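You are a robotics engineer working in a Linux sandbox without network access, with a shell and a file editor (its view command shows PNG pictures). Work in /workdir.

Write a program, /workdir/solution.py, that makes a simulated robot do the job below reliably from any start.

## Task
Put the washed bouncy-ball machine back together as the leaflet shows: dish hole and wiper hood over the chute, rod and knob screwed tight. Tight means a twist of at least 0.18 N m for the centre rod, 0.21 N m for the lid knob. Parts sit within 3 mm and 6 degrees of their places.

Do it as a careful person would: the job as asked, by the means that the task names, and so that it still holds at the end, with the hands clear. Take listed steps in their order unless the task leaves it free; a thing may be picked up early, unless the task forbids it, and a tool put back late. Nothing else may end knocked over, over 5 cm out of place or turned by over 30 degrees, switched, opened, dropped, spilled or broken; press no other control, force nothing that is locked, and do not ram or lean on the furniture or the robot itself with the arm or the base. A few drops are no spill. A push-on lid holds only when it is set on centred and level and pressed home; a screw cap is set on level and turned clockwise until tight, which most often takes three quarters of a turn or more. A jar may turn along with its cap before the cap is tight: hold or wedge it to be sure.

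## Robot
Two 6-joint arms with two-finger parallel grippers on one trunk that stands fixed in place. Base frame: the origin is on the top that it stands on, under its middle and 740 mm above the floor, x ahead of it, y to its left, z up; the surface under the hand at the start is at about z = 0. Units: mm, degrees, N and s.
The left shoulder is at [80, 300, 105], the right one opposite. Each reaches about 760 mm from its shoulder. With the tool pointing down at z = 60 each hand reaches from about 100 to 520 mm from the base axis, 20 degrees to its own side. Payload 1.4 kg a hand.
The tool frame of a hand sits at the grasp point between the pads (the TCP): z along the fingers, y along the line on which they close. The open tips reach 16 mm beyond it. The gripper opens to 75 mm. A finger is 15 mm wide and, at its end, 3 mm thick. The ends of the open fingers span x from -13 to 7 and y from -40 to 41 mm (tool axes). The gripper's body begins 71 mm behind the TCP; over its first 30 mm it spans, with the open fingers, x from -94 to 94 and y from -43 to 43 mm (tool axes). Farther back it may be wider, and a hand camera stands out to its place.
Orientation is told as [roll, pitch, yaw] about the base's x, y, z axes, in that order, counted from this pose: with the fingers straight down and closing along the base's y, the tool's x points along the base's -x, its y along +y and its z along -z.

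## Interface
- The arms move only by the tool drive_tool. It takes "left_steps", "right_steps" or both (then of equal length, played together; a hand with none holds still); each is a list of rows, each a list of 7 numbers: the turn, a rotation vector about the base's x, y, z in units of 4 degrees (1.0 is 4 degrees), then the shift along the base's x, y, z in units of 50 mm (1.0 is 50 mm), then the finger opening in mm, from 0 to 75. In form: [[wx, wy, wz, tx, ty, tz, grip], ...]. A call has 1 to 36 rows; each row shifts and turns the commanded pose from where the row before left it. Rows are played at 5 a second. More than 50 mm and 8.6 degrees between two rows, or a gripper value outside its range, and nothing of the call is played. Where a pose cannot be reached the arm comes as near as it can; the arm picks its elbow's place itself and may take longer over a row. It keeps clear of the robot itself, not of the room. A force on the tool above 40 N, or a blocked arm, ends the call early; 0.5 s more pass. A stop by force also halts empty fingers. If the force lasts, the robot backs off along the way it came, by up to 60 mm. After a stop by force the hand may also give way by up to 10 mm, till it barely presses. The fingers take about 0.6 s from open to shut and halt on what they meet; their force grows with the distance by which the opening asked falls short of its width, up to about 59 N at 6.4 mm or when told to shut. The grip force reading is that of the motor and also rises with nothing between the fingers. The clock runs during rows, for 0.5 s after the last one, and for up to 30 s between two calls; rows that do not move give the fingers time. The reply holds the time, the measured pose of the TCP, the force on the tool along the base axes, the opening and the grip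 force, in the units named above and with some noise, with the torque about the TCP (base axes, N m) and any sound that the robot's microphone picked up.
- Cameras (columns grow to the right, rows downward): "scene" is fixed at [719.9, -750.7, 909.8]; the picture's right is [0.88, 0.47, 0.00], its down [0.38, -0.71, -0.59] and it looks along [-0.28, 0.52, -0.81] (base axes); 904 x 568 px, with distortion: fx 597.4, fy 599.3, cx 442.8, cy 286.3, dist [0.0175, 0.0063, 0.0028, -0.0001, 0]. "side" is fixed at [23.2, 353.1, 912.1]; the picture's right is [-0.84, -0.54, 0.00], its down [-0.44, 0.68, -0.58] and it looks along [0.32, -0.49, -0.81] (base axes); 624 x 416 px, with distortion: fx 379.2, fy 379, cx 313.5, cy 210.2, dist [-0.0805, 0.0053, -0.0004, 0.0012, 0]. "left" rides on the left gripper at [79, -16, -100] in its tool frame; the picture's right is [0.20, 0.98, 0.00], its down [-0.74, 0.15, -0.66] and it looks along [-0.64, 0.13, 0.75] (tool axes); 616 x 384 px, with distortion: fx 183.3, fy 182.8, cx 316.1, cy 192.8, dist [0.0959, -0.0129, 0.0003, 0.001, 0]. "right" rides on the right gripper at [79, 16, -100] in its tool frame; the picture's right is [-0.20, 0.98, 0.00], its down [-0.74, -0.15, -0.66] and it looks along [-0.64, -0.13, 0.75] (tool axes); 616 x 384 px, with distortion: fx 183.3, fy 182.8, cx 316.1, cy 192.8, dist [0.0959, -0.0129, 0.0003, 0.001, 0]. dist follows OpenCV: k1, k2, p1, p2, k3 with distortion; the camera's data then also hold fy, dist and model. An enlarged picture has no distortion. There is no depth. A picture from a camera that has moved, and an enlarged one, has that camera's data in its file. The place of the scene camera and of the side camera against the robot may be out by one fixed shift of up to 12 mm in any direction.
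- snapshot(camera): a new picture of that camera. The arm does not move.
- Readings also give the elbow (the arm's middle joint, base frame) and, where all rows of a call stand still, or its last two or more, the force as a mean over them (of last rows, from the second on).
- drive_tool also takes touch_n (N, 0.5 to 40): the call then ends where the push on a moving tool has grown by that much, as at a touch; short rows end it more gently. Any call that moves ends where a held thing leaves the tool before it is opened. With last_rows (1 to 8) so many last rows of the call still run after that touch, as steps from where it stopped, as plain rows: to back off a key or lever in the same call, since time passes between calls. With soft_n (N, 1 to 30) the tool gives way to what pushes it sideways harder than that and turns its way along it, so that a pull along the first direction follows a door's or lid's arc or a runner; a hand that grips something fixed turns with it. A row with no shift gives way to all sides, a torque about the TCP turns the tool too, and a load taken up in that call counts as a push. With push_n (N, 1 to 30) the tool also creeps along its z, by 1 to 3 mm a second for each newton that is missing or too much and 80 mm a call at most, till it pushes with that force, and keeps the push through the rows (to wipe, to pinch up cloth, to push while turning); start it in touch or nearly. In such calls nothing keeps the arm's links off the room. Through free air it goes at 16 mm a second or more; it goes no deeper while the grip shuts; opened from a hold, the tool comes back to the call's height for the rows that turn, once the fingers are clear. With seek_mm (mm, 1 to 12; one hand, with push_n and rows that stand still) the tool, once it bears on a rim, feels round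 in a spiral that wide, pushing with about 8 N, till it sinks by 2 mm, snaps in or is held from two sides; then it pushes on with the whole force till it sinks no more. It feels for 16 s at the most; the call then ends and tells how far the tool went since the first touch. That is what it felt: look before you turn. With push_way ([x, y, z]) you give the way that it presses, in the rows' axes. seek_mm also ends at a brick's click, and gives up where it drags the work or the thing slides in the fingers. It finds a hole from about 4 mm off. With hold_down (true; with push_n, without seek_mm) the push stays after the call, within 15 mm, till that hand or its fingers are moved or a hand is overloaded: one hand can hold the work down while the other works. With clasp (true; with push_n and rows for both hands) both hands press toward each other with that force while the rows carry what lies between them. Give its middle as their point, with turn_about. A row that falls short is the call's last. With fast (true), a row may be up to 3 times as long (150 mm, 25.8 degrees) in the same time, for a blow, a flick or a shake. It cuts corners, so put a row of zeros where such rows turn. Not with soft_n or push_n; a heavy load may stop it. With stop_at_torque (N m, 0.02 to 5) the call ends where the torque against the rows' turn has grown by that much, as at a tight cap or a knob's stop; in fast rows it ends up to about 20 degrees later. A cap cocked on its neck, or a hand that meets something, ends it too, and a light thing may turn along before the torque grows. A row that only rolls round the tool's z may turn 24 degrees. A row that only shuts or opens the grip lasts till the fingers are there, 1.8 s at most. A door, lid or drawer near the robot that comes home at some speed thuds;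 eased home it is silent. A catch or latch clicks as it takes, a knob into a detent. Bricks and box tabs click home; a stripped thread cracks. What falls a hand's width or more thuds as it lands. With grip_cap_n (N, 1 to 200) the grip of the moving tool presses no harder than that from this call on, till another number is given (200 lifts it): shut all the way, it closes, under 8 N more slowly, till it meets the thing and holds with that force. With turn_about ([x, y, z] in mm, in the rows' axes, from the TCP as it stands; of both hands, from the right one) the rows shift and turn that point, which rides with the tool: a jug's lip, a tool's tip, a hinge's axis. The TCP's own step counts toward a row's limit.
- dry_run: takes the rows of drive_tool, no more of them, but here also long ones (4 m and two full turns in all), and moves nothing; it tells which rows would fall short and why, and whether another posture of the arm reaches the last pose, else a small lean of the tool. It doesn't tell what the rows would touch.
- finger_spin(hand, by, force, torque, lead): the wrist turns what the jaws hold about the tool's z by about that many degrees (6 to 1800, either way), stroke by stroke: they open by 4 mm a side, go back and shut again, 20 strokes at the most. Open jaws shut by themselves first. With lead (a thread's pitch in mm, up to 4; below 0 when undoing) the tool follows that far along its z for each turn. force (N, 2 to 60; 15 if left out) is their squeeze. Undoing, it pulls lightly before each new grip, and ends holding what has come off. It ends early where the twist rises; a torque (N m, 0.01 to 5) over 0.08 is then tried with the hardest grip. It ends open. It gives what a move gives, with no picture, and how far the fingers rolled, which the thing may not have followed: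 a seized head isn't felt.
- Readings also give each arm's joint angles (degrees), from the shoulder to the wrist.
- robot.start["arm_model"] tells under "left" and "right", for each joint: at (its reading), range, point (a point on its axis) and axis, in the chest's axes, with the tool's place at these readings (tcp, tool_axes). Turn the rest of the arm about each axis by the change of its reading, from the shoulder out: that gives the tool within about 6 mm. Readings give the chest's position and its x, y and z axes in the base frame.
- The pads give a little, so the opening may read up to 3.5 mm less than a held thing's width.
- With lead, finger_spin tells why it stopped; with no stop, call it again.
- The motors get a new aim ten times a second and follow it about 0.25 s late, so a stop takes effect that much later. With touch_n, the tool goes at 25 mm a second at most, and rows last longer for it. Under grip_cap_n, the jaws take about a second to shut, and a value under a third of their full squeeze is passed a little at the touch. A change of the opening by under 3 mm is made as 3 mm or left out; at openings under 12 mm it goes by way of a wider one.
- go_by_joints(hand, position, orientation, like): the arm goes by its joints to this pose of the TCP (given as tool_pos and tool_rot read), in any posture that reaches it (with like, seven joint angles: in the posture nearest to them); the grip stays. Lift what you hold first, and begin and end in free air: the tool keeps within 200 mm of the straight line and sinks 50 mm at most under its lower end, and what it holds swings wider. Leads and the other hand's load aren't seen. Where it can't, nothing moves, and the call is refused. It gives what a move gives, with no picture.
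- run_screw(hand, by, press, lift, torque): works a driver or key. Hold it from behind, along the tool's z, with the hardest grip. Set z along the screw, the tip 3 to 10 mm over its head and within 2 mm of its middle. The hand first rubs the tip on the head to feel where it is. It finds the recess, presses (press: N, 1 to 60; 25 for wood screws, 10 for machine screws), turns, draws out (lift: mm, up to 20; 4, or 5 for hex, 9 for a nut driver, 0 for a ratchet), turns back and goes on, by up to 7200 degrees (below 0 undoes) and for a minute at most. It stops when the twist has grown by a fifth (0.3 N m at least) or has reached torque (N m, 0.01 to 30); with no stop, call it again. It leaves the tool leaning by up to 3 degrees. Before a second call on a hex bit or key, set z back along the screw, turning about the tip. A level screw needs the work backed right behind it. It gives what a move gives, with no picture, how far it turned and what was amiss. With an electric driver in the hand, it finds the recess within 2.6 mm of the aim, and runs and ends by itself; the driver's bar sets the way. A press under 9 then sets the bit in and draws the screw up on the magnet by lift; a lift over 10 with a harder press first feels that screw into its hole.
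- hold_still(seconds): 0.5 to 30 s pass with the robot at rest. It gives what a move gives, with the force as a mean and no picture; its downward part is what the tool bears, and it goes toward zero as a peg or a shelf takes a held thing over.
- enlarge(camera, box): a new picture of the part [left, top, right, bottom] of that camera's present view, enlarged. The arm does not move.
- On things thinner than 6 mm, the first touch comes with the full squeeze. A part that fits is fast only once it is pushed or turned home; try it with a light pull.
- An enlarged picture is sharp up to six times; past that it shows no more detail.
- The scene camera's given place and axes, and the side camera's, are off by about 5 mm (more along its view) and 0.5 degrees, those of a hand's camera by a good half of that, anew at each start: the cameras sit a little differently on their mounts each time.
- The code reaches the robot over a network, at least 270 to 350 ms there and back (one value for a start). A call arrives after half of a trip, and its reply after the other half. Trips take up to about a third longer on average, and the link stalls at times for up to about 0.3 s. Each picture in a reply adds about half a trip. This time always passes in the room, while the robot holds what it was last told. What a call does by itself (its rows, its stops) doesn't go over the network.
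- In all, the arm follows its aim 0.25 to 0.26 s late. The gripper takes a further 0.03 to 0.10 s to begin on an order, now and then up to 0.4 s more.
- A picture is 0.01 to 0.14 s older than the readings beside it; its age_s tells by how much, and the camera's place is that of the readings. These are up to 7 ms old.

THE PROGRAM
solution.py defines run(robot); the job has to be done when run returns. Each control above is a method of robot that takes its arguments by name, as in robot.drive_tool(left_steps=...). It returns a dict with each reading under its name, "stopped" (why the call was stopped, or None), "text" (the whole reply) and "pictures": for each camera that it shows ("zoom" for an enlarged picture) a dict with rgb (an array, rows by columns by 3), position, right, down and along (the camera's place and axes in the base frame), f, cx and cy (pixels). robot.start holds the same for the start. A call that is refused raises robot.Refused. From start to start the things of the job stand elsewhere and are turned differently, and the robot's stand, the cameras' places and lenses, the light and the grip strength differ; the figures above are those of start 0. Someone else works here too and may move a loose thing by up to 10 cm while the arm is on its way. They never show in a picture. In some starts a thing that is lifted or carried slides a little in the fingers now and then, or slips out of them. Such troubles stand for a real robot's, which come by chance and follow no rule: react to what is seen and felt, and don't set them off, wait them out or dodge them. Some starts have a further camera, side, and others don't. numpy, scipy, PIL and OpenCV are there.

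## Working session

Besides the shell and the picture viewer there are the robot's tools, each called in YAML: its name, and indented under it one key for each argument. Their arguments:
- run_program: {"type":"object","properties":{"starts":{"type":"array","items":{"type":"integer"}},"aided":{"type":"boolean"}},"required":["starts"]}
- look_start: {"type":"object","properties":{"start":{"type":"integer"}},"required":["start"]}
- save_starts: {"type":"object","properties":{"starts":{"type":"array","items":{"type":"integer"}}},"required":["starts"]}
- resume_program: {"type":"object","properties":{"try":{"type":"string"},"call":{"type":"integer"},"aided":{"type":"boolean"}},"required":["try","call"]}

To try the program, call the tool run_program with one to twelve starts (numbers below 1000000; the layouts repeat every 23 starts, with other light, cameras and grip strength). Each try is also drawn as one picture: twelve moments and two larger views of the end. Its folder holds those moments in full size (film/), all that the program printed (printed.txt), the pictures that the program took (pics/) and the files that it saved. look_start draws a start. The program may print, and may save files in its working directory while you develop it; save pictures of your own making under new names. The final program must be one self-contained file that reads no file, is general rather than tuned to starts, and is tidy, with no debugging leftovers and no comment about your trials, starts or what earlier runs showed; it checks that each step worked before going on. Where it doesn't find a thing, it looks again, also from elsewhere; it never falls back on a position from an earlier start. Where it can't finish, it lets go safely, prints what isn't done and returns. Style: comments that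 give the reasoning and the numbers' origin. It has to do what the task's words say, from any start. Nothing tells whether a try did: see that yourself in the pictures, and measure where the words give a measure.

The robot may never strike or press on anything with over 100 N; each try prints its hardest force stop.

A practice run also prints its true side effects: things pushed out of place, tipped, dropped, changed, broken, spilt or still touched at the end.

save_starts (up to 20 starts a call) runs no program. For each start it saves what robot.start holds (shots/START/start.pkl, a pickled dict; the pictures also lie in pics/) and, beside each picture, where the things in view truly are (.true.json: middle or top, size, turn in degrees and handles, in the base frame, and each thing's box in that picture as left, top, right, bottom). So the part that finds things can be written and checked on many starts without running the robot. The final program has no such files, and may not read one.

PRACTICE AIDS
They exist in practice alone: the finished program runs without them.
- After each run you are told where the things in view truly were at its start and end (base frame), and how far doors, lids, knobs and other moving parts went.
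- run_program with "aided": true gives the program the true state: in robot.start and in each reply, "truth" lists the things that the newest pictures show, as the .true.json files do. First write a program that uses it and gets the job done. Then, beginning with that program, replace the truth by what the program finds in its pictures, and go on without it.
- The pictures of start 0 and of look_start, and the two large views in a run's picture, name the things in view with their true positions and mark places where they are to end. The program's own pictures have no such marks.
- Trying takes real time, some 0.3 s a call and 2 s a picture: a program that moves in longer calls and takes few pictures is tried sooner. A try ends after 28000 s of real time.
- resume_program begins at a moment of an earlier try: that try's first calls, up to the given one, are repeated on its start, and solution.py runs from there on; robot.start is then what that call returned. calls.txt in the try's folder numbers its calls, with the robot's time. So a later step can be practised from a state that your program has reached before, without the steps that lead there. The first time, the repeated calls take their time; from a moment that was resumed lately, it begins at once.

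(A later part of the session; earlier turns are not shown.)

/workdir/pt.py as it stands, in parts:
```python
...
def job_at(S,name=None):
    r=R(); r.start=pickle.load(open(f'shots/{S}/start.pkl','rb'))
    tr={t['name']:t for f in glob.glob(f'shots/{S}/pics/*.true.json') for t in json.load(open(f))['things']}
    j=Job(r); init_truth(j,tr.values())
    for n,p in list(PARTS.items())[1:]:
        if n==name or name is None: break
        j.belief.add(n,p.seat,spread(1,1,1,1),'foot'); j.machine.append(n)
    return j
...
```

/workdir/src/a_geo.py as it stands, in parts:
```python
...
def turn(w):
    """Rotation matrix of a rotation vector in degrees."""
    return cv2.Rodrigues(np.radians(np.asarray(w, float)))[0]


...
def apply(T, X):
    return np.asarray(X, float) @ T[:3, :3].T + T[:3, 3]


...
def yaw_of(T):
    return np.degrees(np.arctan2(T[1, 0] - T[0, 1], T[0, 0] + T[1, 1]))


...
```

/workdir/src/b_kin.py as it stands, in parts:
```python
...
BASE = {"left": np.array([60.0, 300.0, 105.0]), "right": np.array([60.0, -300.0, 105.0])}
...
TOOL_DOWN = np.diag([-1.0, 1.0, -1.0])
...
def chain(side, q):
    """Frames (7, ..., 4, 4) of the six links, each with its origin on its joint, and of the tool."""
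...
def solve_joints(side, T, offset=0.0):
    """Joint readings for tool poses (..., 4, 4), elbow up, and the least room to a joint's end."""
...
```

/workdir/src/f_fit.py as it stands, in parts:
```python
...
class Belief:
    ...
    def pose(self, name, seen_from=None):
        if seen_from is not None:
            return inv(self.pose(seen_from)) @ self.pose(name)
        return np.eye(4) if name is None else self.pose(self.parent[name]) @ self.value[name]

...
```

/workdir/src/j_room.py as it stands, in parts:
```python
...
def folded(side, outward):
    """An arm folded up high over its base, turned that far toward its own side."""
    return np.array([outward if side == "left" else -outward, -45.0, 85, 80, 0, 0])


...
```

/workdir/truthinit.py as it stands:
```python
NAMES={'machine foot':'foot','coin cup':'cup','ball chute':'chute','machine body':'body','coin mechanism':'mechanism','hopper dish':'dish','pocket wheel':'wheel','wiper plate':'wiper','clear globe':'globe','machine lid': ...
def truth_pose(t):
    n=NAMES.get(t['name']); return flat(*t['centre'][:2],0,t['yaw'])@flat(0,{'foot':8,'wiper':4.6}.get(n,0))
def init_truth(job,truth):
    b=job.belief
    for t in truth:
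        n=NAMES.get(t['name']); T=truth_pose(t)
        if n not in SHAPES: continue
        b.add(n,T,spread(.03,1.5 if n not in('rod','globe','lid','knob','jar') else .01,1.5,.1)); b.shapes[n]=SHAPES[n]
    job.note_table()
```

View /workdir/view/layouts.png

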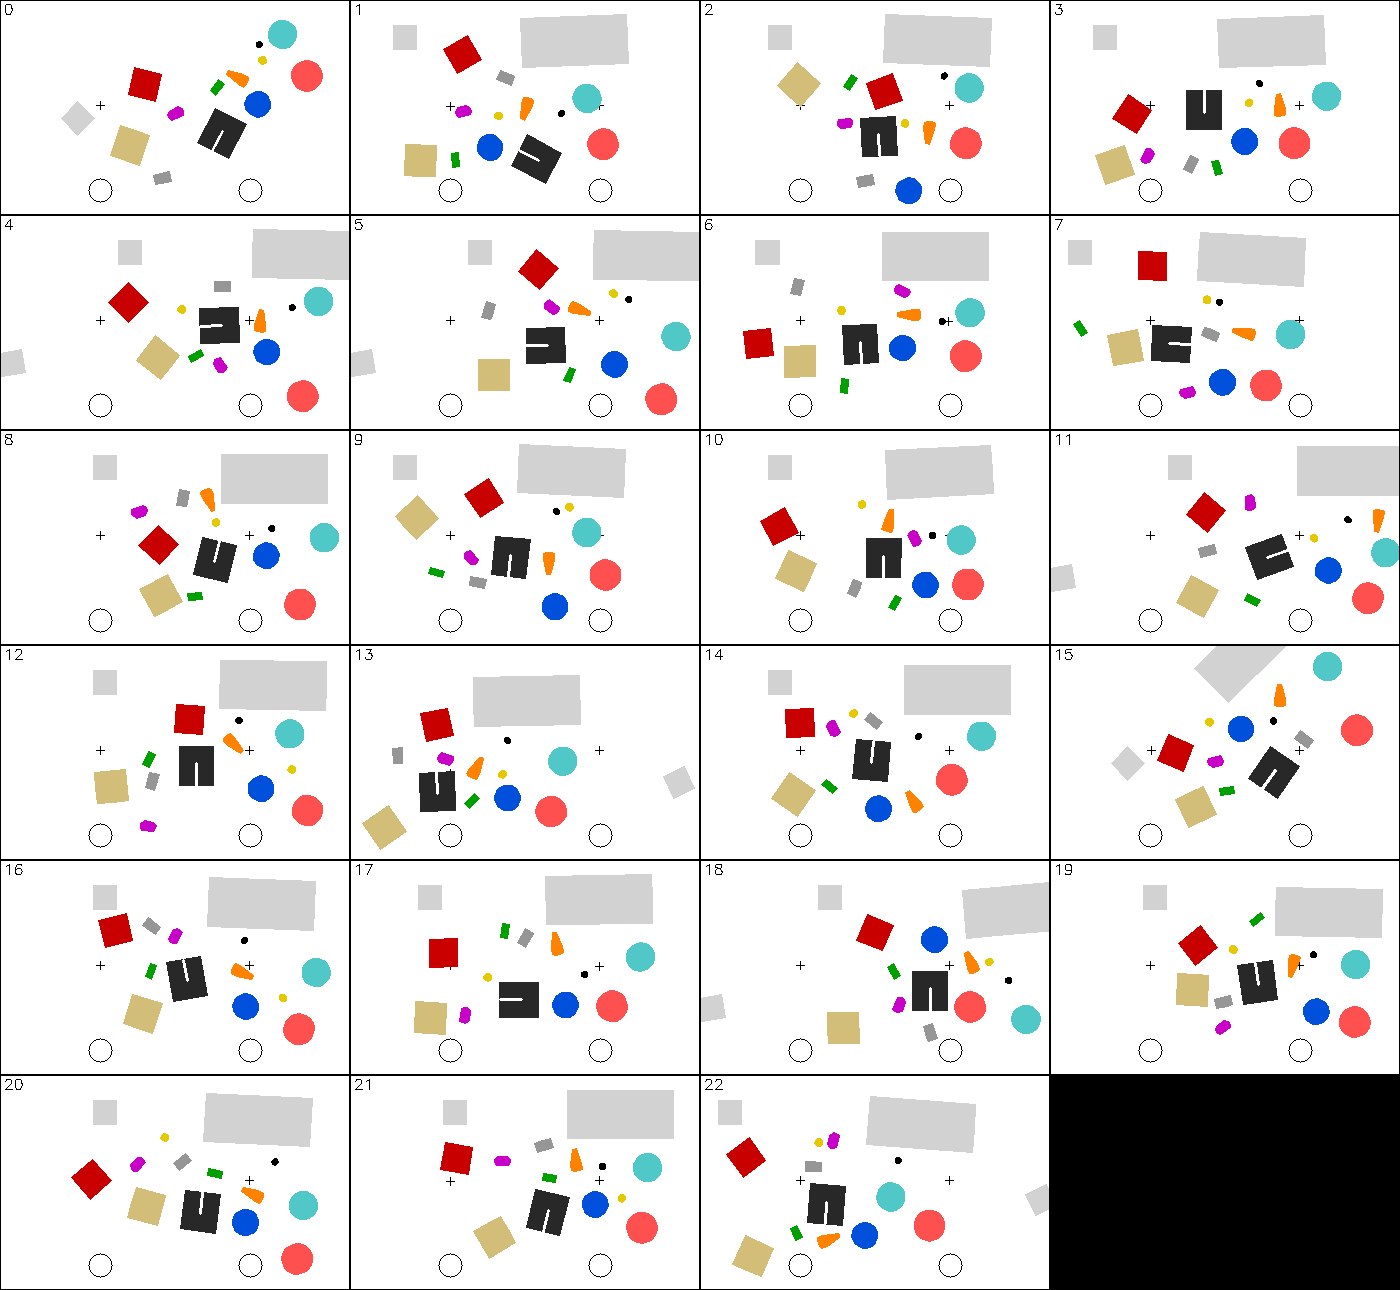

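```bash
cd /workdir; ls; ls runs; ls shots/0 shots/0/pics; cat mock.py plantest.py pt.py replay.py sheet2.py dev.py; cat runs/017_start16/log.txt | head -120 | cut -c1-220
```

```text
armfit.pkl
armfit.py
armmodel.py
calib0.py
cams0.pkl
data0.py
dbg.py
dev.py
dims.json
dims.py
dims1.json
fingerfit.py
mk.py
mock.py
old
pics
plantest.py
prog_aided.py
prog_dry.py
prog_fr.py
prog_r.py
pt.py
replay.py
runs
sheet.py
sheet2.py
shots
solution.py
src
start0
truthinit.py
view
003_start18
004_start10
004_start14
004_start19
004_start22
005_start13
005_start16
005_start17
005_start5
005_start8
006_start0
007_start1
007_start10
007_start19
007_start21
008_start0
009_start23
009_start46
010_start11
010_start5
011_start11
011_start5
012_start5
013_start11
013_start5
014_start11
014_start20
014_start5
015_start1
015_start7
016_start0
016_start28
016_start34
017_start16
017_start20
017_start28
017_start4
017_start5
017_start9
shots/0:
pics
start.pkl

shots/0/pics:
000_left.json
000_left.png
000_left.true.json
000_right.json
000_right.png
000_right.true.json
000_scene.json
000_scene.png
000_scene.true.json
000_side.json
000_side.png
000_side.true.json
"""Crash test: python3 mock.py START  -- runs solution.py against a perfect blind robot."""
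import sys,os,pickle,json,glob,numpy as np
os.makedirs('/tmp/mock',exist_ok=True); os.chdir('/tmp/mock')
G={'__name__':'solution'}; exec(compile(open('/workdir/solution.py').read(),'solution.py','exec'),G)
S=int(sys.argv[1])
class Robot:
    class Refused(Exception): pass
    def __init__(s):
        s.start=pickle.load(open(f'/workdir/shots/{S}/start.pkl','rb')); tr={}
        for f in glob.glob(f'/workdir/shots/{S}/pics/*.true.json'):
            for t in json.load(open(f))['things']: tr[t['name']]=t
        s.start['truth']=list(tr.values()); s.r={k:v for k,v in s.start.items() if k not in('pictures','truth')}; s.r.update(stopped=None,text='')
        s.T={x:G['tool_of'](x,s.r) for x in G['SIDES']}
        s.told={c:G['View'](c,p).told for c,p in s.start['pictures'].items()}
        s.m={x:G['inv'](s.T[x])@s.told[x] for x in G['SIDES']}
    def drive_tool(s,**k):
        for x in G['SIDES']:
            rows=k.get(x+'_steps')
            if not rows: continue
            assert len(rows)<=36
            for r in rows:
                d=np.array(r[:6])*[4,4,4,50,50,50]
                assert np.linalg.norm(d[:3])<8.6 and np.linalg.norm(d[3:])<50,d
                s.T[x]=G['twisted'](s.T[x],d,s.T[x][:3,3]+k.get('turn_about',0))
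            s.r[x+'_tool_pos']=list(s.T[x][:3,3].round(1)); s.r[x+'_tool_rot']=list(G['Rotation'].from_matrix(s.T[x][:3,:3]@G['TOOL_DOWN']).as_euler('xyz',degrees=True).round(1))
            s.r[x+'_width']=rows[-1][6] or G['HELD'][0]; s.r['t']+=len(rows)/5+.8
        return dict(s.r)
    def hold_still(s,**k): return dict(s.r)
    def enlarge(s,camera,box):
        p=s.start['pictures'][camera]; T=s.T[camera]@s.m[camera] if camera in s.m else s.told[camera]
        h,w=p['rgb'].shape[:2]; z=w/(box[2]-box[0]); assert box[2]>box[0] and box[3]>box[1] and box[0]>=0 and box[2]<=w and box[3]<=h,box
        return {'pictures':{'zoom':dict(rgb=np.full((h,w,3),128,np.uint8),f=p['f']*z,cx=(p['cx']-box[0])*z,cy=(p['cy']-box[1])*z,position=T[:3,3],right=T[:3,0],down=T[:3,1],along=T[:3,2])},'text':''}
G['HELD']=[0]
_pick=G['Job'].pick
def pick(self,leg,*a,**k):
    G['HELD'][0]=leg.grasp.width-1; return _pick(self,leg,*a,**k)
G['Job'].pick=pick
G['SAVE']['pics']=False
G['SEEN'].update({n:-1 for n in [*G['SHAPES'],'left','right']})
G['run'](Robot())
import dev,pickle,json,glob,time,os
exec(dev.load(*'abcdefghijklmnop')); exec(open('truthinit.py').read())
np.set_printoptions(precision=2,suppress=True,linewidth=200)
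class R: pass
for S in eval(os.environ.get('S','range(23)')):
    r=R(); r.start=pickle.load(open(f'shots/{S}/start.pkl','rb'))
    tr={}
    for f in glob.glob(f'shots/{S}/pics/*.true.json'):
        for t in json.load(open(f))['things']: tr[t['name']]=t
    j=Job(r); init_truth(j,tr.values()); line='%2d'%S; t=time.time()
    for n,p in list(PARTS.items())[1:]:
        if n not in j.belief.at: line+=' %s:??'%n[:3]; continue
        line+=' %s:'%n[:3]
        for k in range(3):
            try: leg=j.plan(p)
            except Trouble:
                th=j.things([n]); c=lambda s:min(v.min() for v in s.costs().values())
                line+='--(%.0f,%.0f)'%(c(j.stand(p,j.belief.pose(n),th)),c(j.seat_stand(p,j.belief.pose('foot'),th))); break
            line+='%s%d'%(leg.side[0],leg.grasp.lean)
            if leg.spot is None: break
            j.belief.value[n]=leg.spot; line+='>'
        j.belief.add(n,p.seat,spread(1,1,1,1),'foot'); j.machine.append(n)
    print(line,round(time.time()-t),flush=True)
import dev,pickle,json,glob,time,os
exec(dev.load(*'abcdefghijklmnop')); exec(open('truthinit.py').read())
np.set_printoptions(precision=1,suppress=True,linewidth=200)
class R: pass
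def job_at(S,name=None):
    r=R(); r.start=pickle.load(open(f'shots/{S}/start.pkl','rb'))
    tr={t['name']:t for f in glob.glob(f'shots/{S}/pics/*.true.json') for t in json.load(open(f))['things']}
    j=Job(r); init_truth(j,tr.values())
    for n,p in list(PARTS.items())[1:]:
        if n==name or name is None: break
        j.belief.add(n,p.seat,spread(1,1,1,1),'foot'); j.machine.append(n)
    return j
def desc(g): return '(%.0f,%.0f,z%g b%.0f l%d)'%(*(g.T[:2,3]+9*g.T[:2,2]),g.low,np.degrees(np.arctan2(g.T[1,1],g.T[0,1])),g.lean)
def why(j,st,side,g,k):
    sp=st.space(side,getattr(st.part.grasps[g],st.opening)); q=st.q[side][g,k]; full=sp.things; out={}
    sp.things={}; out['self/table']=sp.gap(q).min()
    for n in full:
        sp.things={n:full[n]}; d=sp.gap(q).min()
        if d<out['self/table']: out[n]=d
    sp.things=full
    return {n:round(d) for n,d in out.items() if d<=2}
def show(S,name,which='both'):
    j=job_at(S,name); p=PARTS[name]; th=j.things([name]); print('==',S,name,j.belief.pose(name)[:2,3],round(yaw_of(j.belief.pose(name))),'foot',j.belief.pose('foot')[:2,3],round(yaw_of(j.belief.pose('foot'))),'spots',len(j.free_spots(p,th)))
    for lab,st in (('here',j.stand(p,j.belief.pose(name),th)),('seat',j.seat_stand(p,j.belief.pose('foot'),th))):
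        if which not in('both',lab): continue
        ok=[(round(c,1),s[0]+desc(p.grasps[g])) for s,cs in st.costs().items() for g,c in enumerate(cs) if np.isfinite(c)]
        print(lab,len(ok),*[o[1] for o in sorted(ok)[:9]])
        if not ok:
            bad=[(s[0]+desc(p.grasps[g]),why(j,st,s,g,k)) for s in SIDES for g,k in zip(*np.nonzero(np.isfinite(st.bound[s])))]
            for b in sorted(bad,key=lambda b:-min(b[1].values()))[:5]: print('    ',*b)
"""Offline: redo saved `see` calls.  from replay import *"""
import dev,pickle,glob,time,os,sys
exec(dev.load(*'abcdefghijklmnop')); exec(open('/workdir/truthinit.py').read())
_s=open('/workdir/dbg.py').read(); exec(_s[_s.index('class _P('):_s.index('def load_state')])
np.set_printoptions(precision=2,suppress=True,linewidth=200)
def load_see(path):
    b,views,names,truth=undumb(pickle.load(open(path,'rb')))
    b.shapes={n:SHAPES.get(n,s) for n,s in b.shapes.items()}
    for s in SIDES:
        w=b.shapes[s].high[1]*2-60; b.shapes[s]=make_fingers(round(w))
    out=[]
    for d in views:
        v=object.__new__(View); v.__dict__.update(d); v.fields={}
        v.smooth=cv2.GaussianBlur(v.rgb.astype(np.float32)+25,(0,0),0.9); out.append(v)
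    return b,out,names,truth
def overlay(v,beliefs,names):
    im=v.rgb[...,::-1].copy()
    for b,col in zip(beliefs,((0,0,255),(0,255,255),(255,255,0))):
        for n in names:
            pts,_=b.outline(v,n,300)
            for u in v.project(apply(b.pose(n),pts))[0]: cv2.circle(im,(int(u[0]*16),int(u[1]*16)),9,col,-1,cv2.LINE_AA,4)
    return im
import sys,dev,cv2
# usage: python3 sheet2.py cols run:n,n,n ...
ims=[]
for a in sys.argv[2:]:
    r,ns=a.split(':')
    for n in ns.split(','):
        im=cv2.imread('/workdir/runs/%s/o/%04d.jpg'%(r.replace('_','_start'),int(n))); im=cv2.resize(im,(616,384)); cv2.putText(im,r+' '+n,(4,16),0,.55,(255,255,255),2); ims.append(im)
dev.tile(ims,int(sys.argv[1]),'/workdir/view/a.png')
import glob,pickle,json,sys,os
def load(*names):
    src=''.join(open('/workdir/src/'+f).read() for f in sorted(os.listdir('/workdir/src')) if f[0] in names and f.endswith('.py'))
    return src
def draw(view,items,scale=1,crop=None,gain=1.0):
    import cv2,numpy as np
    im=np.clip(view.rgb[...,::-1]*float(gain),0,255).astype(np.uint8)
    if scale!=1: im=cv2.resize(im,None,fx=scale,fy=scale,interpolation=cv2.INTER_CUBIC)
    for X,col in items:
        uv,_=view.project(X)
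        for u in (uv+0.5)*scale-0.5:
            if abs(u).max()<5000: cv2.circle(im,(int(u[0]*16),int(u[1]*16)),10,col,-1,cv2.LINE_AA,4)
    return im
def tile(ims,cols,path,size=None):
    import cv2,numpy as np
    h=max(i.shape[0] for i in ims); w=max(i.shape[1] for i in ims)
    if size: w,h=size; ims=[cv2.resize(i,(w,h),interpolation=cv2.INTER_AREA) for i in ims]
    ims=[np.pad(i,((0,h-i.shape[0]),(0,w-i.shape[1]),(0,0))) for i in ims]
    while len(ims)%cols: ims.append(np.zeros_like(ims[0]))
    cv2.imwrite(path,np.vstack([np.hstack(ims[i:i+cols]) for i in range(0,len(ims),cols)]))
  #1 t3 driv l n13  [398.8, 296.6, 247.3] F [0.5, -0.2, -0.1] M [0.03, -0.01, -0.01] w 75.0  
  #2 t8 driv l n17  [151.5, 393.2, 364.2] F [1.2, -0.2, -0.4] M [0.03, -0.03, 0.06] w 75.0  
  #3 t11 driv r n12  [397.3, -296.5, 246.7] F [-0.8, 2.0, -1.2] M [-0.02, -0.01, -0.03] w 75.0  
  #4 t15 driv r n17  [154.6, -392.5, 362.3] F [-0.7, -1.4, -0.8] M [-0.07, 0.03, 0.07] w 75.0  
 see #9 left 0.1s left 0.84/294  
 see #10 right 0.1s righ 0.75/294  
 see #11 scene 1.3s foot 0.79/678 err[-0.4 -0.2  0.3] yaw-0.5 tilt0.0/0.0; cup 0.83/317; chut 0.59/84; body 0.71/341; mech 0.58/202; dish 0.70/254; whee 0.81/632; wipe 0.72/458; glob 0.57/1000; lid 0.79/611; rod 0.86/255
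 see #12 right 0.4s foot? 0.00/0 err[-0.3 -0.1  0.3] yaw-0.5 tilt0.0/0.0; cup? 0.00/0; chut? 0.00/0; body? 0.00/0; mech? 0.00/0; dish? 0.00/0; whee? 0.00/0; wipe? 0.00/0; glob 0.66/359; lid? 0.00/0; rod? 0.00/0; knob? 0.
 see #13 left 0.2s foot? 0.00/0 err[-0.3 -0.1  0.3] yaw-0.5 tilt0.0/0.0; cup? 0.00/0; chut? 0.00/0; body? 0.00/0; mech? 0.00/0; dish? 0.00/0; whee? 0.00/0; wipe? 0.00/0; glob? 0.00/0; lid? 0.00/0; rod? 0.00/0; knob? 0.00
 see #14 side 1.0s foot 0.77/724 err[0.1 0.4 0.2] yaw-0.6 tilt0.0/0.0; cup 0.85/472; chut 0.71/403; body 0.76/621; mech 0.69/420; dish 0.68/539; whee 0.75/630; wipe 0.70/429; glob 0.76/1000; lid 0.76/598; rod 0.85/255; k
== state start at call 14
>> plan #14 cup
   leg left lean -20 low 24 w 56 to seat
>> pick #14 cup
>> approach #14 left  cup
  #15 t31 driv l n28  [375.1, 100.4, 200.1] F [-1.4, 0.7, -1.5] M [0.02, 0.01, 0.0] w 75.0  
 see #16 left 0.6s cup 0.96/288 err[ 0.4  0.7 -0.2] yaw-1.0 tilt0.0/0.0 
 see #17 left 0.4s  
  #18 t36 driv l n13  [378.0, 95.2, 80.0] F [-2.0, 0.5, 0.2] M [0.02, -0.01, 0.03] w 75.0  
 see #19 left 0.1s cup 0.92/300 err[ 0.3  0.7 -0.2] yaw-1.0 tilt0.0/0.0 
  #20 t40 driv l n11  [374.3, 94.9, 77.5] F [2.0, 1.2, 0.2] M [-0.01, 0.02, -0.02] w 75.0  
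 see #21 left 0.1s cup 0.92/296 err[ 0.3  0.7 -0.2] yaw-1.0 tilt0.0/0.0 
  #22 t44 driv l n11  [374.7, 94.6, 43.9] F [-0.5, -0.2, 1.0] M [0.0, 0.0, 0.05] w 75.0  
 see #23 left 0.1s cup 0.92/334 err[ 0.3  0.7 -0.2] yaw-1.0 tilt0.0/0.0 
  #24 t47 driv l n9  [374.6, 95.0, 40.0] F [0.3, 0.9, 0.7] M [-0.01, 0.01, -0.02] w 75.0  
 see #25 left 0.1s cup 0.92/340 err[ 0.3  0.7 -0.2] yaw-1.0 tilt0.0/0.0 
  #26 t49 driv l n3  [374.7, 94.7, 39.5] F [1.5, -0.4, 0.9] M [0.03, -0.01, 0.01] w 54.9  
  #27 t53 driv l n13  [373.9, 94.0, 73.5] F [0.3, 0.3, -1.3] M [-0.02, -0.06, 0.03] w 54.9  
 see #28 left 0.1s cup 0.74/324 err[-0.   1.  -0.2] yaw-1.1 tilt0.6/1.0 
>> insert #28 cup
>> approach #28 left  foot
  #29 t58 driv l n17  [374.3, 95.9, 234.7] F [1.3, 0.2, -0.2] M [0.0, 0.0, 0.02] w 54.9  
  #30 t67 driv l n36  [290.4, 152.2, 225.7] F [-2.8, 2.5, -5.0] M [-0.03, 0.01, 0.05] w 54.9  
  #31 t75 driv l n36  [311.3, -20.8, 240.2] F [-0.7, 7.1, -5.0] M [0.04, 0.11, 0.0] w 54.9  
  #32 t78 driv l n10  [296.9, -57.1, 246.6] F [-0.2, 0.8, 0.2] M [-0.01, 0.0, -0.01] w 54.9  
 see #33 left 0.3s foot 0.72/519 TRUE [ -1.1   2.8 194.1] yaw -1 tilt 22 (#33) BELIEF [ -7.6   0.6 195.5   0.7  -8.1  19.7]
 see #34 left 0.3s  
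  #35 t84 driv l n20  [302.7, -64.2, 84.3] F [-1.4, 0.6, 0.0] M [0.0, 0.02, -0.08] w 54.9  
 see #36 left 0.2s cup 0.86/213; foot 0.58/208 TRUE [-2.3  2.  32.1] yaw -1 tilt 1 (#36) BELIEF [-3.3  2.  31.7 -1.1 -0.6  0.8]
  #37 t86 driv l n4  [303.5, -59.9, 81.8] F [-0.9, 1.7, -0.7] M [0.02, 0.0, -0.02] w 54.9  
  #38 t89 driv l n10  [304.5, -60.1, 66.9] F [0.1, -0.4, 1.2] M [0.02, -0.02, -0.02] w 54.9  
 see #39 left 0.1s cup 0.85/194; foot 0.55/184 TRUE [ 1.3 -0.7 15.1] yaw 0 tilt 0 (#39) BELIEF [ 0.7 -0.3 15.   0.3 -0.2  0.4]
  #40 t93 driv l n10  [304.1, -60.2, 63.5] F [-0.5, -0.2, 0.2] M [0.02, 0.0, 0.01] w 54.9  
 see #41 left 0.1s cup 0.84/193; foot 0.57/178 TRUE [ 1.5  0.3 11.1] yaw 0 tilt 0 (#41) BELIEF [ 0.8 -0.1 11.4  0.3 -0.   0.4]
  #42 t96 driv l n10  [304.6, -60.7, 64.7] F [0.9, 0.8, 0.6] M [0.03, 0.0, 0.01] w 54.9  
 see #43 left 0.1s cup 0.84/182; foot 0.55/183 TRUE [ 1.3 -0.7 13.1] yaw 0 tilt 0 (#43) BELIEF [ 0.2 -0.3 13.1  0.2  0.1  0.5]
  #44 t98 driv l n3  [303.5, -60.0, 59.8] F [-0.5, -0.1, 0.3] M [0.03, 0.0, 0.01] w 54.9  
  #45 t100 driv l n3  [303.9, -60.5, 58.3] F [-0.7, -1.0, 2.2] M [-0.02, 0.01, 0.0] w 54.9  
  #46 t101 driv l n3  [303.8, -61.1, 54.4] F [-0.7, -0.1, 0.8] M [0.03, 0.03, 0.03] w 54.9  
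  #47 t103 driv l n3  [304.0, -61.1, 52.3] F [-0.4, -1.1, 2.6] M [-0.02, 0.11, -0.05] w 54.9  
>> sway #47 cup   
  #48 t109 driv l n28  [303.0, -61.0, 51.3] F [-0.4, 2.0, 2.8] M [-0.16, 0.01, 0.05] w 54.9  
 see #49 left 0.1s cup 0.85/179; foot 0.54/157 TRUE [1.5 0.3 0.1] yaw 0 tilt 0 (#49) BELIEF [-0.1 -0.9  0.9  0.2 -1.2  0.4]
<< insert [-0.22 -1.21  0.23  0.89  0.1   0.88]
   cup TRUE [1.5 0.3 0.1] yaw 0 tilt 0 (#49)
>> release #49 cup
  #50 t111 driv l n4  [303.3, -61.2, 52.4] F [0.3, 0.8, 0.5] M [-0.02, -0.07, 0.0] w 54.9  
  #51 t113 driv l n3  [303.0, -60.7, 52.3] F [-1.1, 1.5, 0.3] M [-0.06, -0.03, 0.02] w 63.1  
  #52 t116 driv l n10  [302.2, -60.4, 85.3] F [-0.4, 0.2, -0.3] M [-0.01, 0.02, -0.02] w 63.1  
  #53 t120 driv l n13  [303.9, -61.9, 206.0] F [0.2, -1.7, 0.5] M [-0.01, 0.0, 0.03] w 63.1  
 see #54 left 0.1s foot 0.69/514 err[0.4 1.4 0.2] yaw-0.7 tilt0.1/0.0; cup 0.92/326 
   cup TRUE [1.5 0.3 0.1] yaw 0 tilt 0 (#54)
== state cup at call 54
>> plan #54 chute
   leg right lean 44 low 12 w 38 to [ 135. -120.]
  #55 t129 driv l n36  [212.2, 400.8, 357.5] F [1.3, -1.4, 1.2] M [0.07, 0.02, 0.02] w 63.1  
  #56 t133 driv l n14  [152.2, 393.6, 363.3] F [-0.8, -0.1, 2.0] M [-0.01, 0.05, -0.06] w 63.1  
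>> pick #56 chute
>> approach #56 right  chute
  #57 t141 driv r n36  [551.3, 64.8, 236.6] F [-8.0, -5.7, -3.1] M [-0.05, 0.1, 0.06] w 56.0  
  #58 t143 driv r n5  [544.0, 88.6, 230.0] F [-0.7, -0.3, -0.7] M [0.03, -0.02, 0.0] w 56.0  
 see #59 scene 0.0s chut!! 0.27/221 err[-0.3  1.7 -0.5] yaw-2.3 tilt0.0/0.0 
>> FIND(truth) chute
   moved by [ 0.33 -1.67]
!! TROUBLE in approach: Moved('chute')
>> plan #63 chute
   leg left lean 28 low 6 w 64 to [ 195. -135.]
  #64 t155 driv r n36  [163.3, -396.8, 360.8] F [1.4, 0.8, -2.3] M [-0.05, -0.1, -0.07] w 56.0  
  #65 t157 driv r n5  [152.1, -392.5, 357.1] F [-0.2, -0.4, 0.2] M [0.01, 0.04, 0.1] w 56.0  
>> pick #65 chute
>> approach #65 left  chute
  #66 t164 driv l n34  [552.2, 94.8, 191.0] F [-0.8, 0.1, 0.2] M [-0.02, 0.0, -0.01] w 75.0  
 see #67 left 0.1s chut 0.88/185 err[ 1.1  0.5 -0.5] yaw-1.1 tilt0.0/0.0 
 see #68 left 0.4s  
  #69 t168 driv l n8  [553.7, 94.3, 66.8] F [-5.3, 3.0, 0.2] M [-0.03, 0.02, 0.05] w 75.0  
 see #70 left 0.2s chut 0.89/369 err[ 1.   0.5 -0.5] yaw-1.0 tilt0.0/0.0 
  #71 t172 driv l n12  [553.2, 91.5, 24.6] F [-0.4, 0.5, 1.1] M [-0.01, 0.02, -0.02] w 75.0  
 see #72 left 0.2s chut 0.92/308 err[ 0.8  0.4 -0.5] yaw-1.1 tilt0.0/0.0 
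  #73 t175 driv l n3  [553.2, 91.5, 24.2] F [-0.9, 1.5, 0.7] M [-0.02, 0.04, -0.05] w 63.3  
  #74 t179 driv l n13  [552.4, 92.1, 58.6] F [-1.7, 1.0, -2.1] M [-0.01, 0.0, 0.0] w 63.3  
 see #75 left 0.2s chut 0.88/295 err[-0.2  0.3  0.2] yaw-1.3 tilt0.8/1.0 
>> put_down #75 chute
>> approach #75 left  
  #76 t182 driv l n10  [552.8, 93.8, 176.5] F [-1.2, 0.7, -3.3] M [-0.01, -0.06, 0.0] w 63.3  
  #77 t191 driv l n36  [196.8, -139.0, 208.2] F [-2.6, 6.2, -6.4] M [-0.06, -0.03, 0.01] w 63.3  
  #78 t192 driv l n1  [196.8, -139.0, 208.4] F [-0.4, 1.7, -2.5] M [0.02, 0.04, 0.0] w 63.3  
 see #79 left 0.4s  
  #80 t196 driv l n11  [194.0, -138.7, 65.3] F [1.5, -3.5, 0.0] M [0.02, -0.06, 0.0] w 63.3  
 see #81 left 0.0s chut 0.91/297 err[-1.2  0.1  1.4] yaw-1.2 tilt0.2/1.0 
  #82 t200 driv l n11  [194.2, -139.8, 44.6] F [-0.2, -2.4, 1.6] M [0.07, 0.04, 0.01] w 63.3  
  #83 t201 driv l n3  [192.4, -138.6, 35.7] F [-1.2, 1.5, 0.1] M [0.01, -0.08, -0.02] w 63.3  
  #84 t202 driv l n3  [193.0, -138.0, 31.3] F [0.3, 1.4, 0.7] M [0.06, -0.02, -0.03] w 63.3  
  #85 t204 driv l n3  [193.2, -137.7, 28.0] F [0.0, 0.2, -0.6] M [0.04, 0.01, 0.0] w 63.3  
  #86 t205 driv l n3  [193.3, -138.5, 27.3] F [0.2, -0.5, 2.8] M [0.16, 0.06, 0.04] w 63.3  
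  #87 t207 driv l n3  [193.6, -140.8, 27.3] F [-0.7, 1.7, 4.8] M [0.23, 0.09, -0.02] w 63.3  
  #88 t208 driv l n4  [191.6, -141.5, 27.6] F [2.4, -4.1, 1.0] M [0.06, 0.0, -0.08] w 63.3  
  #89 t210 driv l n3  [192.3, -141.4, 27.2] F [0.0, -0.8, 0.6] M [0.02, 0.01, -0.01] w 75.0  
  #90 t213 driv l n10  [191.5, -141.9, 60.7] F [0.1, 1.1, -0.7] M [-0.02, -0.04, -0.01] w 75.0  
 see #91 left 0.2s chut 0.84/356 err[-1.7 -0.1 -0.5] yaw-1.2 tilt0.0/0.0 
>> plan #91 chute
   leg right lean 0 low 17 w 38 to seat
  #92 t218 driv l n9  [191.5, -139.0, 204.8] F [-1.5, 2.4, -0.8] M [0.0, -0.01, -0.02] w 75.0  
  #93 t226 driv l n36  [159.3, 393.5, 362.2] F [1.3, -1.7, 4.2] M [-0.06, -0.02, 0.06] w 75.0  
  #94 t228 driv l n4  [152.9, 392.6, 361.5] F [0.8, 0.2, 1.3] M [0.01, 0.01, -0.02] w 75.0  
>> pick #94 chute
>> approach #94 right  chute
  #95 t233 driv r n21  [204.6, -138.4, 212.3] F [-0.7, -0.1, -0.2] M [-0.01, 0.01, 0.0] w 56.0  
 see #96 right 0.4s chut 0.80/394 err[-1.2  0.2 -0.5] yaw-1.0 tilt0.0/0.0 
 see #97 right 0.6s jar 0.47/418 
  #98 t238 driv r n9  [203.2, -127.7, 72.3] F [0.5, 0.0, 1.7] M [0.03, 0.06, 0.03] w 56.0  
```

View /workdir/start0/pics/000_scene.png

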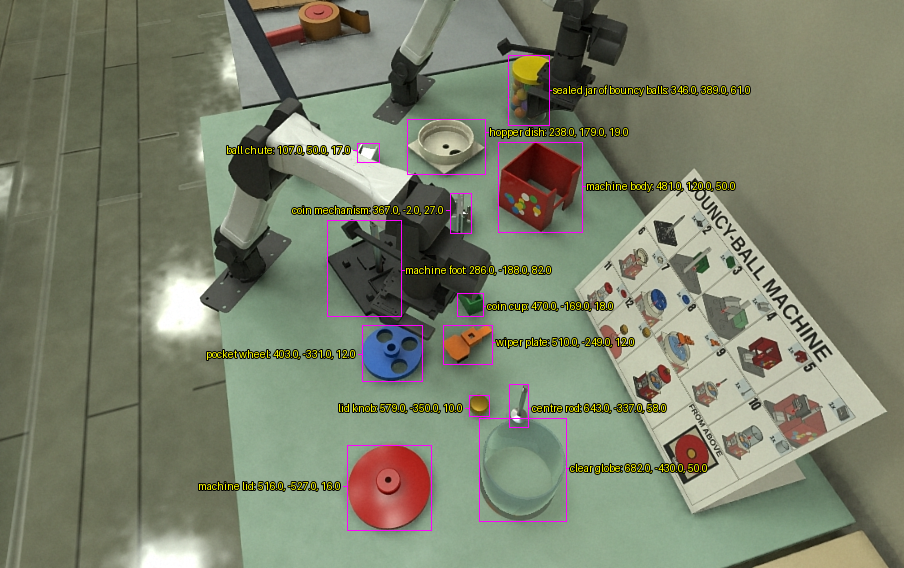

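```bash
cd /workdir; ls view pics | head -50; cat shots/0/pics/000_scene.true.json | head -c 3000; ls runs/017_start16 runs/017_start16/pics | head -30; cat runs/017_start16/printed.txt; cat runs/017_start28/log.txt | tail -40 | cut -c1-250
```

```text
pics:

view:
a.png
b.png
layouts.png
sc0.png
sc12.png
sc18.png
sc6.png
z_ball_chute.png
z_centre_rod.png
z_clear_globe.png
z_coin_cup.png
z_coin_mechanism.png
z_hopper_dish.png
z_lid_knob.png
z_machine_body.png
z_machine_foot.png
z_machine_lid.png
z_pocket_wheel.png
z_red_toy_fish.png
z_sealed_jar_of_bouncy_balls.png
z_wiper_plate.png
{"time_s": 0.0, "things": [{"name": "machine foot", "centre": [286.0, -188.0, 82.0], "size": [140.0, 156.0, 164.0], "yaw": -118.0, "tilt": 0, "foot_top_z": [0.0, 164.0], "box": [327, 220, 401, 316]}, {"name": "coin cup", "centre": [470.0, -169.0, 18.0], "size": [56.0, 28.0, 36.0], "yaw": 143.0, "tilt": 0, "foot_top_z": [0.0, 36.0], "box": [457, 293, 483, 316]}, {"name": "ball chute", "centre": [107.0, 50.0, 17.0], "size": [38.0, 64.0, 33.0], "yaw": 13.0, "tilt": 0, "foot_top_z": [0.0, 33.0], "box": [357, 143, 379, 162]}, {"name": "machine body", "centre": [481.0, 120.0, 50.0], "size": [112.0, 112.0, 100.0], "yaw": 76.0, "tilt": 0, "foot_top_z": [0.0, 100.0], "box": [498, 142, 582, 232]}, {"name": "coin mechanism", "centre": [367.0, -2.0, 27.0], "size": [62.0, 40.0, 54.0], "yaw": 115.0, "tilt": 0, "foot_top_z": [0.0, 54.0], "box": [450, 193, 471, 233]}, {"name": "hopper dish", "centre": [238.0, 179.0, 19.0], "size": [124.0, 124.0, 38.0], "yaw": 71.0, "tilt": 0, "foot_top_z": [0.0, 38.0], "box": [407, 119, 485, 174]}, {"name": "pocket wheel", "centre": [403.0, -331.0, 12.0], "size": [102.0, 102.0, 24.0], "yaw": -37.0, "tilt": 0, "foot_top_z": [0.0, 25.0], "box": [362, 325, 422, 381]}, {"name":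 "wiper plate", "centre": [510.0, -249.0, 12.0], "size": [44.0, 89.0, 23.0], "yaw": -28.0, "tilt": 0, "foot_top_z": [0.0, 23.0], "box": [443, 325, 492, 364]}, {"name": "clear globe", "centre": [682.0, -430.0, 50.0], "size": [114.0, 114.0, 100.0], "yaw": -133.0, "tilt": 0, "foot_top_z": [0.0, 100.0], "box": [479, 418, 566, 521]}, {"name": "machine lid", "centre": [516.0, -527.0, 16.0], "size": [123.0, 123.0, 32.0], "yaw": -61.0, "tilt": 0, "foot_top_z": [0.0, 32.0], "box": [347, 445, 431, 530]}, {"name": "centre rod", "centre": [643.0, -337.0, 58.0], "size": [26.0, 26.0, 115.0], "yaw": -29.0, "tilt": 0, "foot_top_z": [0.0, 115.0], "box": [509, 384, 528, 427]}, {"name": "lid knob", "centre": [579.0, -350.0, 10.0], "size": [32.0, 32.0, 20.0], "yaw": -34.0, "tilt": 0, "foot_top_z": [0.0, 20.0], "box": [469, 395, 489, 416]}, {"name": "sealed jar of bouncy balls", "centre": [346.0, 389.0, 61.0], "size": [94.0, 94.0, 122.0], "yaw": -45.0, "tilt": 0, "foot_top_z": [0.0, 122.0], "box": [508, 55, 549, 125]}]}runs/017_start16:
calls.txt
film
film.png
lags.pkl
log.txt
o
pics
printed.txt
solution.py
state_body.pkl
state_chute.pkl
state_cup.pkl
state_dish.pkl
state_mechanism.pkl
state_start.pkl
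state_wheel.pkl
state_wiper.pkl
v

runs/017_start16/pics:
000_left.json
000_left.png
000_right.json
000_right.png
000_scene.json
000_scene.png
000_side.json
000_side.png
007_zoom.json
 see #19 right 0.1s rod 0.81/242 err[-1.2 -1.4 -0.5] yaw-0.0 tilt0.0/0.0 
  #20 t37 driv r n11  [443.3, -383.4, 54.8] F [1.2, 0.3, 0.5] M [0.05, -0.01, -0.03] w 26.2  
 see #21 right 0.1s rod 0.83/241 err[-1.2 -1.4 -0.5] yaw-0.0 tilt0.0/0.0 
  #22 t41 driv r n11  [443.7, -386.3, 57.3] F [0.5, 0.1, 0.4] M [0.01, 0.05, 0.05] w 26.2  
 see #23 right 0.1s rod 0.81/241 err[-1.2 -1.4 -0.5] yaw-0.0 tilt0.0/0.0 
  #24 t45 driv r n13  [476.8, -412.9, 36.6] F [-1.5, 1.2, 0.4] M [-0.01, 0.02, -0.01] w 26.2  
 see #25 right 0.1s rod 0.70/246 err[-1.2 -1.4 -0.5] yaw-0.0 tilt0.0/0.0 
  #26 t49 driv r n11  [482.3, -414.4, 40.4] F [-0.1, 0.5, 1.3] M [0.01, 0.03, -0.03] w 26.2  
 see #27 right 0.1s rod 0.73/246 err[-1.2 -1.4 -0.5] yaw-0.0 tilt0.0/0.0 
  #28 t52 driv r n10  [479.2, -413.1, 37.0] F [-0.2, 0.1, 0.9] M [0.02, 0.0, 0.02] w 26.2  
 see #29 right 0.1s rod 0.73/246 err[-1.2 -1.4 -0.5] yaw-0.0 tilt0.0/0.0 
  #30 t55 driv r n3  [479.3, -413.0, 36.6] F [1.2, -0.4, 0.3] M [0.0, 0.03, 0.03] w 6.9  
  #31 t58 driv r n13  [477.9, -414.5, 70.3] F [6.4, -0.5, -1.3] M [-0.01, 0.04, -0.08] w 7.0  
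 see #32 right 0.1s rod 0.35/180 err[-0.4  1.1 10.1] yaw-6.5 tilt1.9/0.0 
>> approach #32 right  foot
  #33 t61 driv r n5  [477.5, -412.9, 87.2] F [-0.1, -0.2, -0.9] M [0.03, 0.01, -0.02] w 7.0  
  #34 t69 driv r n36  [333.0, -110.5, 229.8] F [-1.1, -2.0, -3.4] M [0.04, -0.05, -0.02] w 7.0  
  #35 t71 driv r n6  [310.4, -94.3, 234.3] F [1.7, 0.3, -0.4] M [0.01, 0.01, -0.02] w 7.0  
 see #36 right 0.1s foot 0.75/195 TRUE [-8.9  0.2 33.5] yaw 5 tilt 0 (#36) BELIEF [-9.2  0.7 42.9 -1.   0.8  1.6]
 see #37 right 0.3s jar 0.47/510 
  #38 t74 driv r n4  [304.0, -93.9, 232.4] F [-0.1, 0.8, -0.7] M [-0.09, -0.03, -0.12] w 7.0  
 see #39 right 0.2s rod 0.45/182; foot 0.75/149 TRUE [-0.9 -2.  31.5] yaw 6 tilt 1 (#39) BELIEF [-0.3 -0.7 41.8  0.7 -1.4  1.4]
  #40 t79 driv r n15  [303.0, -94.4, 208.3] F [0.6, 0.6, -0.2] M [-0.13, -0.56, -0.09] w 7.0  
 see #41 right 0.4s rod!! 0.35/182; foot 0.71/80 TRUE [-0.9  0.   7.5] yaw 3 tilt 0 (#41) BELIEF [ 1.2  1.6 16.6  0.3  0.3  0.6]
Traceback (most recent call last):
  File "solution.py", line 1786, in run
    return screw_test(job, 'rod')
  File "solution.py", line 1750, in screw_test
    job.line_up(side, lambda: tool(h), lambda: job.watch(leg, h, 0.3), 0.7)
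    ~~~~~~~~~~~^^^^^^^^^^^^^^^^^^^^^^^^^^^^^^^^^^^^^^^^^^^^^^^^^^^^^^^^^^^^
  File "solution.py", line 1452, in line_up
    look()
    ~~~~^^
  File "solution.py", line 1750, in <lambda>
    job.line_up(side, lambda: tool(h), lambda: job.watch(leg, h, 0.3), 0.7)
                                               ~~~~~~~~~^^^^^^^^^^^^^
  File "solution.py", line 1540, in watch
    raise Trouble("lost sight of the " + (name if there["foot"] else "machine"))
<run_path>.Trouble: lost sight of the rod
```

```bash
cd /workdir; df -h . | tail -1; du -sh runs; cat > /tmp/t.py <<'E'
from pt import *
side='right'
for lean,z,r in ((20,270,275),(20,250,230),(25,290,260),(30,320,260),(15,240,250),(25,280,200),(30,300,180)):
    T=pose(turn([0,-lean,0])@TOOL_DOWN,BASE[side]*[1,1,0]+[r,0,z]); q,room=solve_joints(side,T); print(lean,z,r,q,room, apply(T,[79,16,-100]))
print(chain(side,folded(side,0))[6])
for S in range(23):
    j=job_at(S); c=j.belief.pose('scene eye'); print(S,c[:3,3],c[:3,2],j.lenses['scene']['rgb'].shape[:2],round(j.lenses['scene']['f']),'side' in j.lenses and j.belief.pose('side eye')[:3,3], j.lenses['left']['rgb'].shape[:2],round(j.lenses['left']['f']), 'leaflet' in j.belief.at and (j.belief.pose('leaflet')[:2,3],round(yaw_of(j.belief.pose('leaflet')))))
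E
python3 - < /tmp/t.py; ls runs/017_start16/pics | wc -l; cat runs/017_start16/pics/007_zoom.json
```

```text
/dev/vda        252G  3.7G   78G   5% /
2.0G	runs
20 270 275 [ 0.   1.2 68.3 90.5 -0.   0. ] -2.4768928148348124 [ 226.6 -284.   336.9]
20 250 230 [  0.  -10.7  84.4  86.3  -0.    0. ] 1.6712457003707044 [ 181.6 -284.   316.9]
25 290 260 [ 0.  -4.  68.9 90.  -0.   0. ] -2.027769574631762 [ 206.1 -284.   347.2]
30 320 260 [ 0.  -3.7 61.4 92.3 -0.   0. ] -4.3081289902633415 [ 201.6 -284.   367.1]
15 240 250 [ 0.  -3.1 79.8 88.3 -0.   0. ] -0.33369045603731706 [ 207.8 -284.   316.1]
25 280 200 [  0.  -17.1  81.8  90.3  -0.    0. ] -2.3178510776234305 [ 146.1 -284.   337.2]
30 300 180 [  0.  -21.9  80.1  91.8  -0.    0. ] -3.830554257398802 [ 121.6 -284.   347.1]
[[  -0.5    0.     0.9  191. ]
 [   0.     1.     0.  -300. ]
 [  -0.9    0.    -0.5  359.7]
 [   0.     0.     0.     1. ]]
0 [ 719.9 -750.7  909.8] [-0.3  0.5 -0.8] (568, 904) 597 [ 23.2 353.1 912.1] (384, 616) 183 False
1 [-244.2 -571.2 1168.8] [ 0.4  0.4 -0.8] (568, 904) 742 [ -137.6 -1224.7  1198.5] (384, 616) 183 (array([ 656., -199.]), -88)
2 [601.2 464.3 928.9] [-0.3 -0.5 -0.8] (568, 904) 512 [ -72.9 -850.9 1195. ] (384, 616) 183 (array([ 658., -251.]), -92)
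3 [-196.   679.4 1248.7] [ 0.3 -0.4 -0.9] (568, 904) 699 [-271.6 -865.7 1568.1] (384, 616) 183 (array([ 653., -186.]), -88)
4 [  64.2  429.1 1027.1] [ 0.2 -0.6 -0.8] (568, 904) 623 [  92.6 -859.2  984.6] (384, 616) 183 (array([ 662., -523.]), -91)
5 [  176.6 -1043.5   676.8] [ 0.   0.8 -0.6] (568, 904) 628 [591.  439.4 866.1] (384, 616) 183 (array([ 657., -487.]), -91)
6 [ -76.4 -658.1 1240.1] [ 0.3  0.5 -0.8] (568, 904) 770 [-334.7  780.4 1083. ] (384, 616) 183 (array([ 654., -240.]), -90)
7 [ 105.1 -611.2 1214.2] [ 0.1  0.5 -0.8] (568, 904) 770 [-181.   878.5 1123.6] (384, 616) 183 (array([ 642., -107.]), -93)
8 [-167.8 -919.7  684.6] [ 0.5  0.6 -0.6] (568, 904) 676 [-700.1  965.6 1070.3] (384, 616) 183 (array([ 624., -399.]), -90)
9 [672.5 557.  881.2] [-0.3 -0.5 -0.8] (568, 904) 503 [-517.9 -814.6 1430.2] (384, 616) 183 (array([ 656., -186.]), -93)
10 [-112.5  589.6  861.7] [ 0.3 -0.5 -0.8] (568, 904) 705 [  65.8   -2.  1134.7] (384, 616) 183 (array([ 651., -257.]), -87)
11 [  -98.2 -1032.6  1206.2] [ 0.3  0.5 -0.8] (568, 904) 768 [  581.7 -1026.1  1205.4] (384, 616) 183 (array([ 657., -502.]), -90)
12 [ 29.5 371.2 960.1] [ 0.2 -0.5 -0.9] (568, 904) 493 [641.8 248.6 960.8] (384, 616) 183 (array([ 659., -393.]), -91)
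13 [  22.1 -378.4  966.5] [ 0.2  0.5 -0.8] (568, 904) 640 [-1090.  -1215.3  1319.1] (384, 616) 183 (array([596.,  -7.]), -89)
14 [-150.1 -566.   916.8] [ 0.5  0.4 -0.8] (568, 904) 770 [402.8 598.2 916.1] (384, 616) 183 (array([ 640., -328.]), -90)
15 [  891.  -1602.3  1062.5] [-0.3  0.8 -0.5] (568, 904) 770 [-1096.8  -179.2  1062.4] (384, 616) 183 (array([809., -96.]), -45)
16 [-302.3 -766.5  696.9] [ 0.6  0.5 -0.6] (568, 904) 606 [519.8 568.  746.2] (384, 616) 183 (array([ 644., -347.]), -92)
17 [ 350.5  783.7 1221.9] [-0.1 -0.6 -0.8] (568, 904) 755 [ -246.5 -1036.3  1500.5] (384, 616) 183 (array([ 661., -297.]), -89)
18 [-114.6 -977.8  721.7] [ 0.5  0.6 -0.6] (568, 904) 624 [  52.1  581.7 1271.5] (384, 616) 183 (array([ 620., -570.]), -85)
19 [-107.5  260.   941.7] [ 0.4 -0.4 -0.8] (568, 904) 682 [504.6 350.7 941.4] (384, 616) 183 (array([ 610., -415.]), -91)
20 [-1171.3 -1406.5  1337.4] [ 0.6  0.5 -0.6] (568, 904) 770 [-396.9 -668.1  691.5] (384, 616) 183 (array([ 640., -332.]), -93)
21 [ 527.5  942.5 1513.4] [-0.1 -0.6 -0.8] (568, 904) 770 [-296.5  820.3 1513.7] (384, 616) 183 (array([ 662., -381.]), -90)
22 [ 433.4 1281.5  830.8] [-0.1 -0.8 -0.5] (568, 904) 770 [-161.7  707.7  855.5] (384, 616) 183 (array([ 622., -185.]), -94)
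272
{"position": [-302.3, -766.5, 696.9], "right": [0.6322, -0.7748, 0.0], "down": [-0.4589, -0.3745, -0.8057], "along": [0.6242, 0.5094, -0.5923], "f": 612.4, "cx": 442.8, "cy": 288.6, "age_s": 0.035}
```

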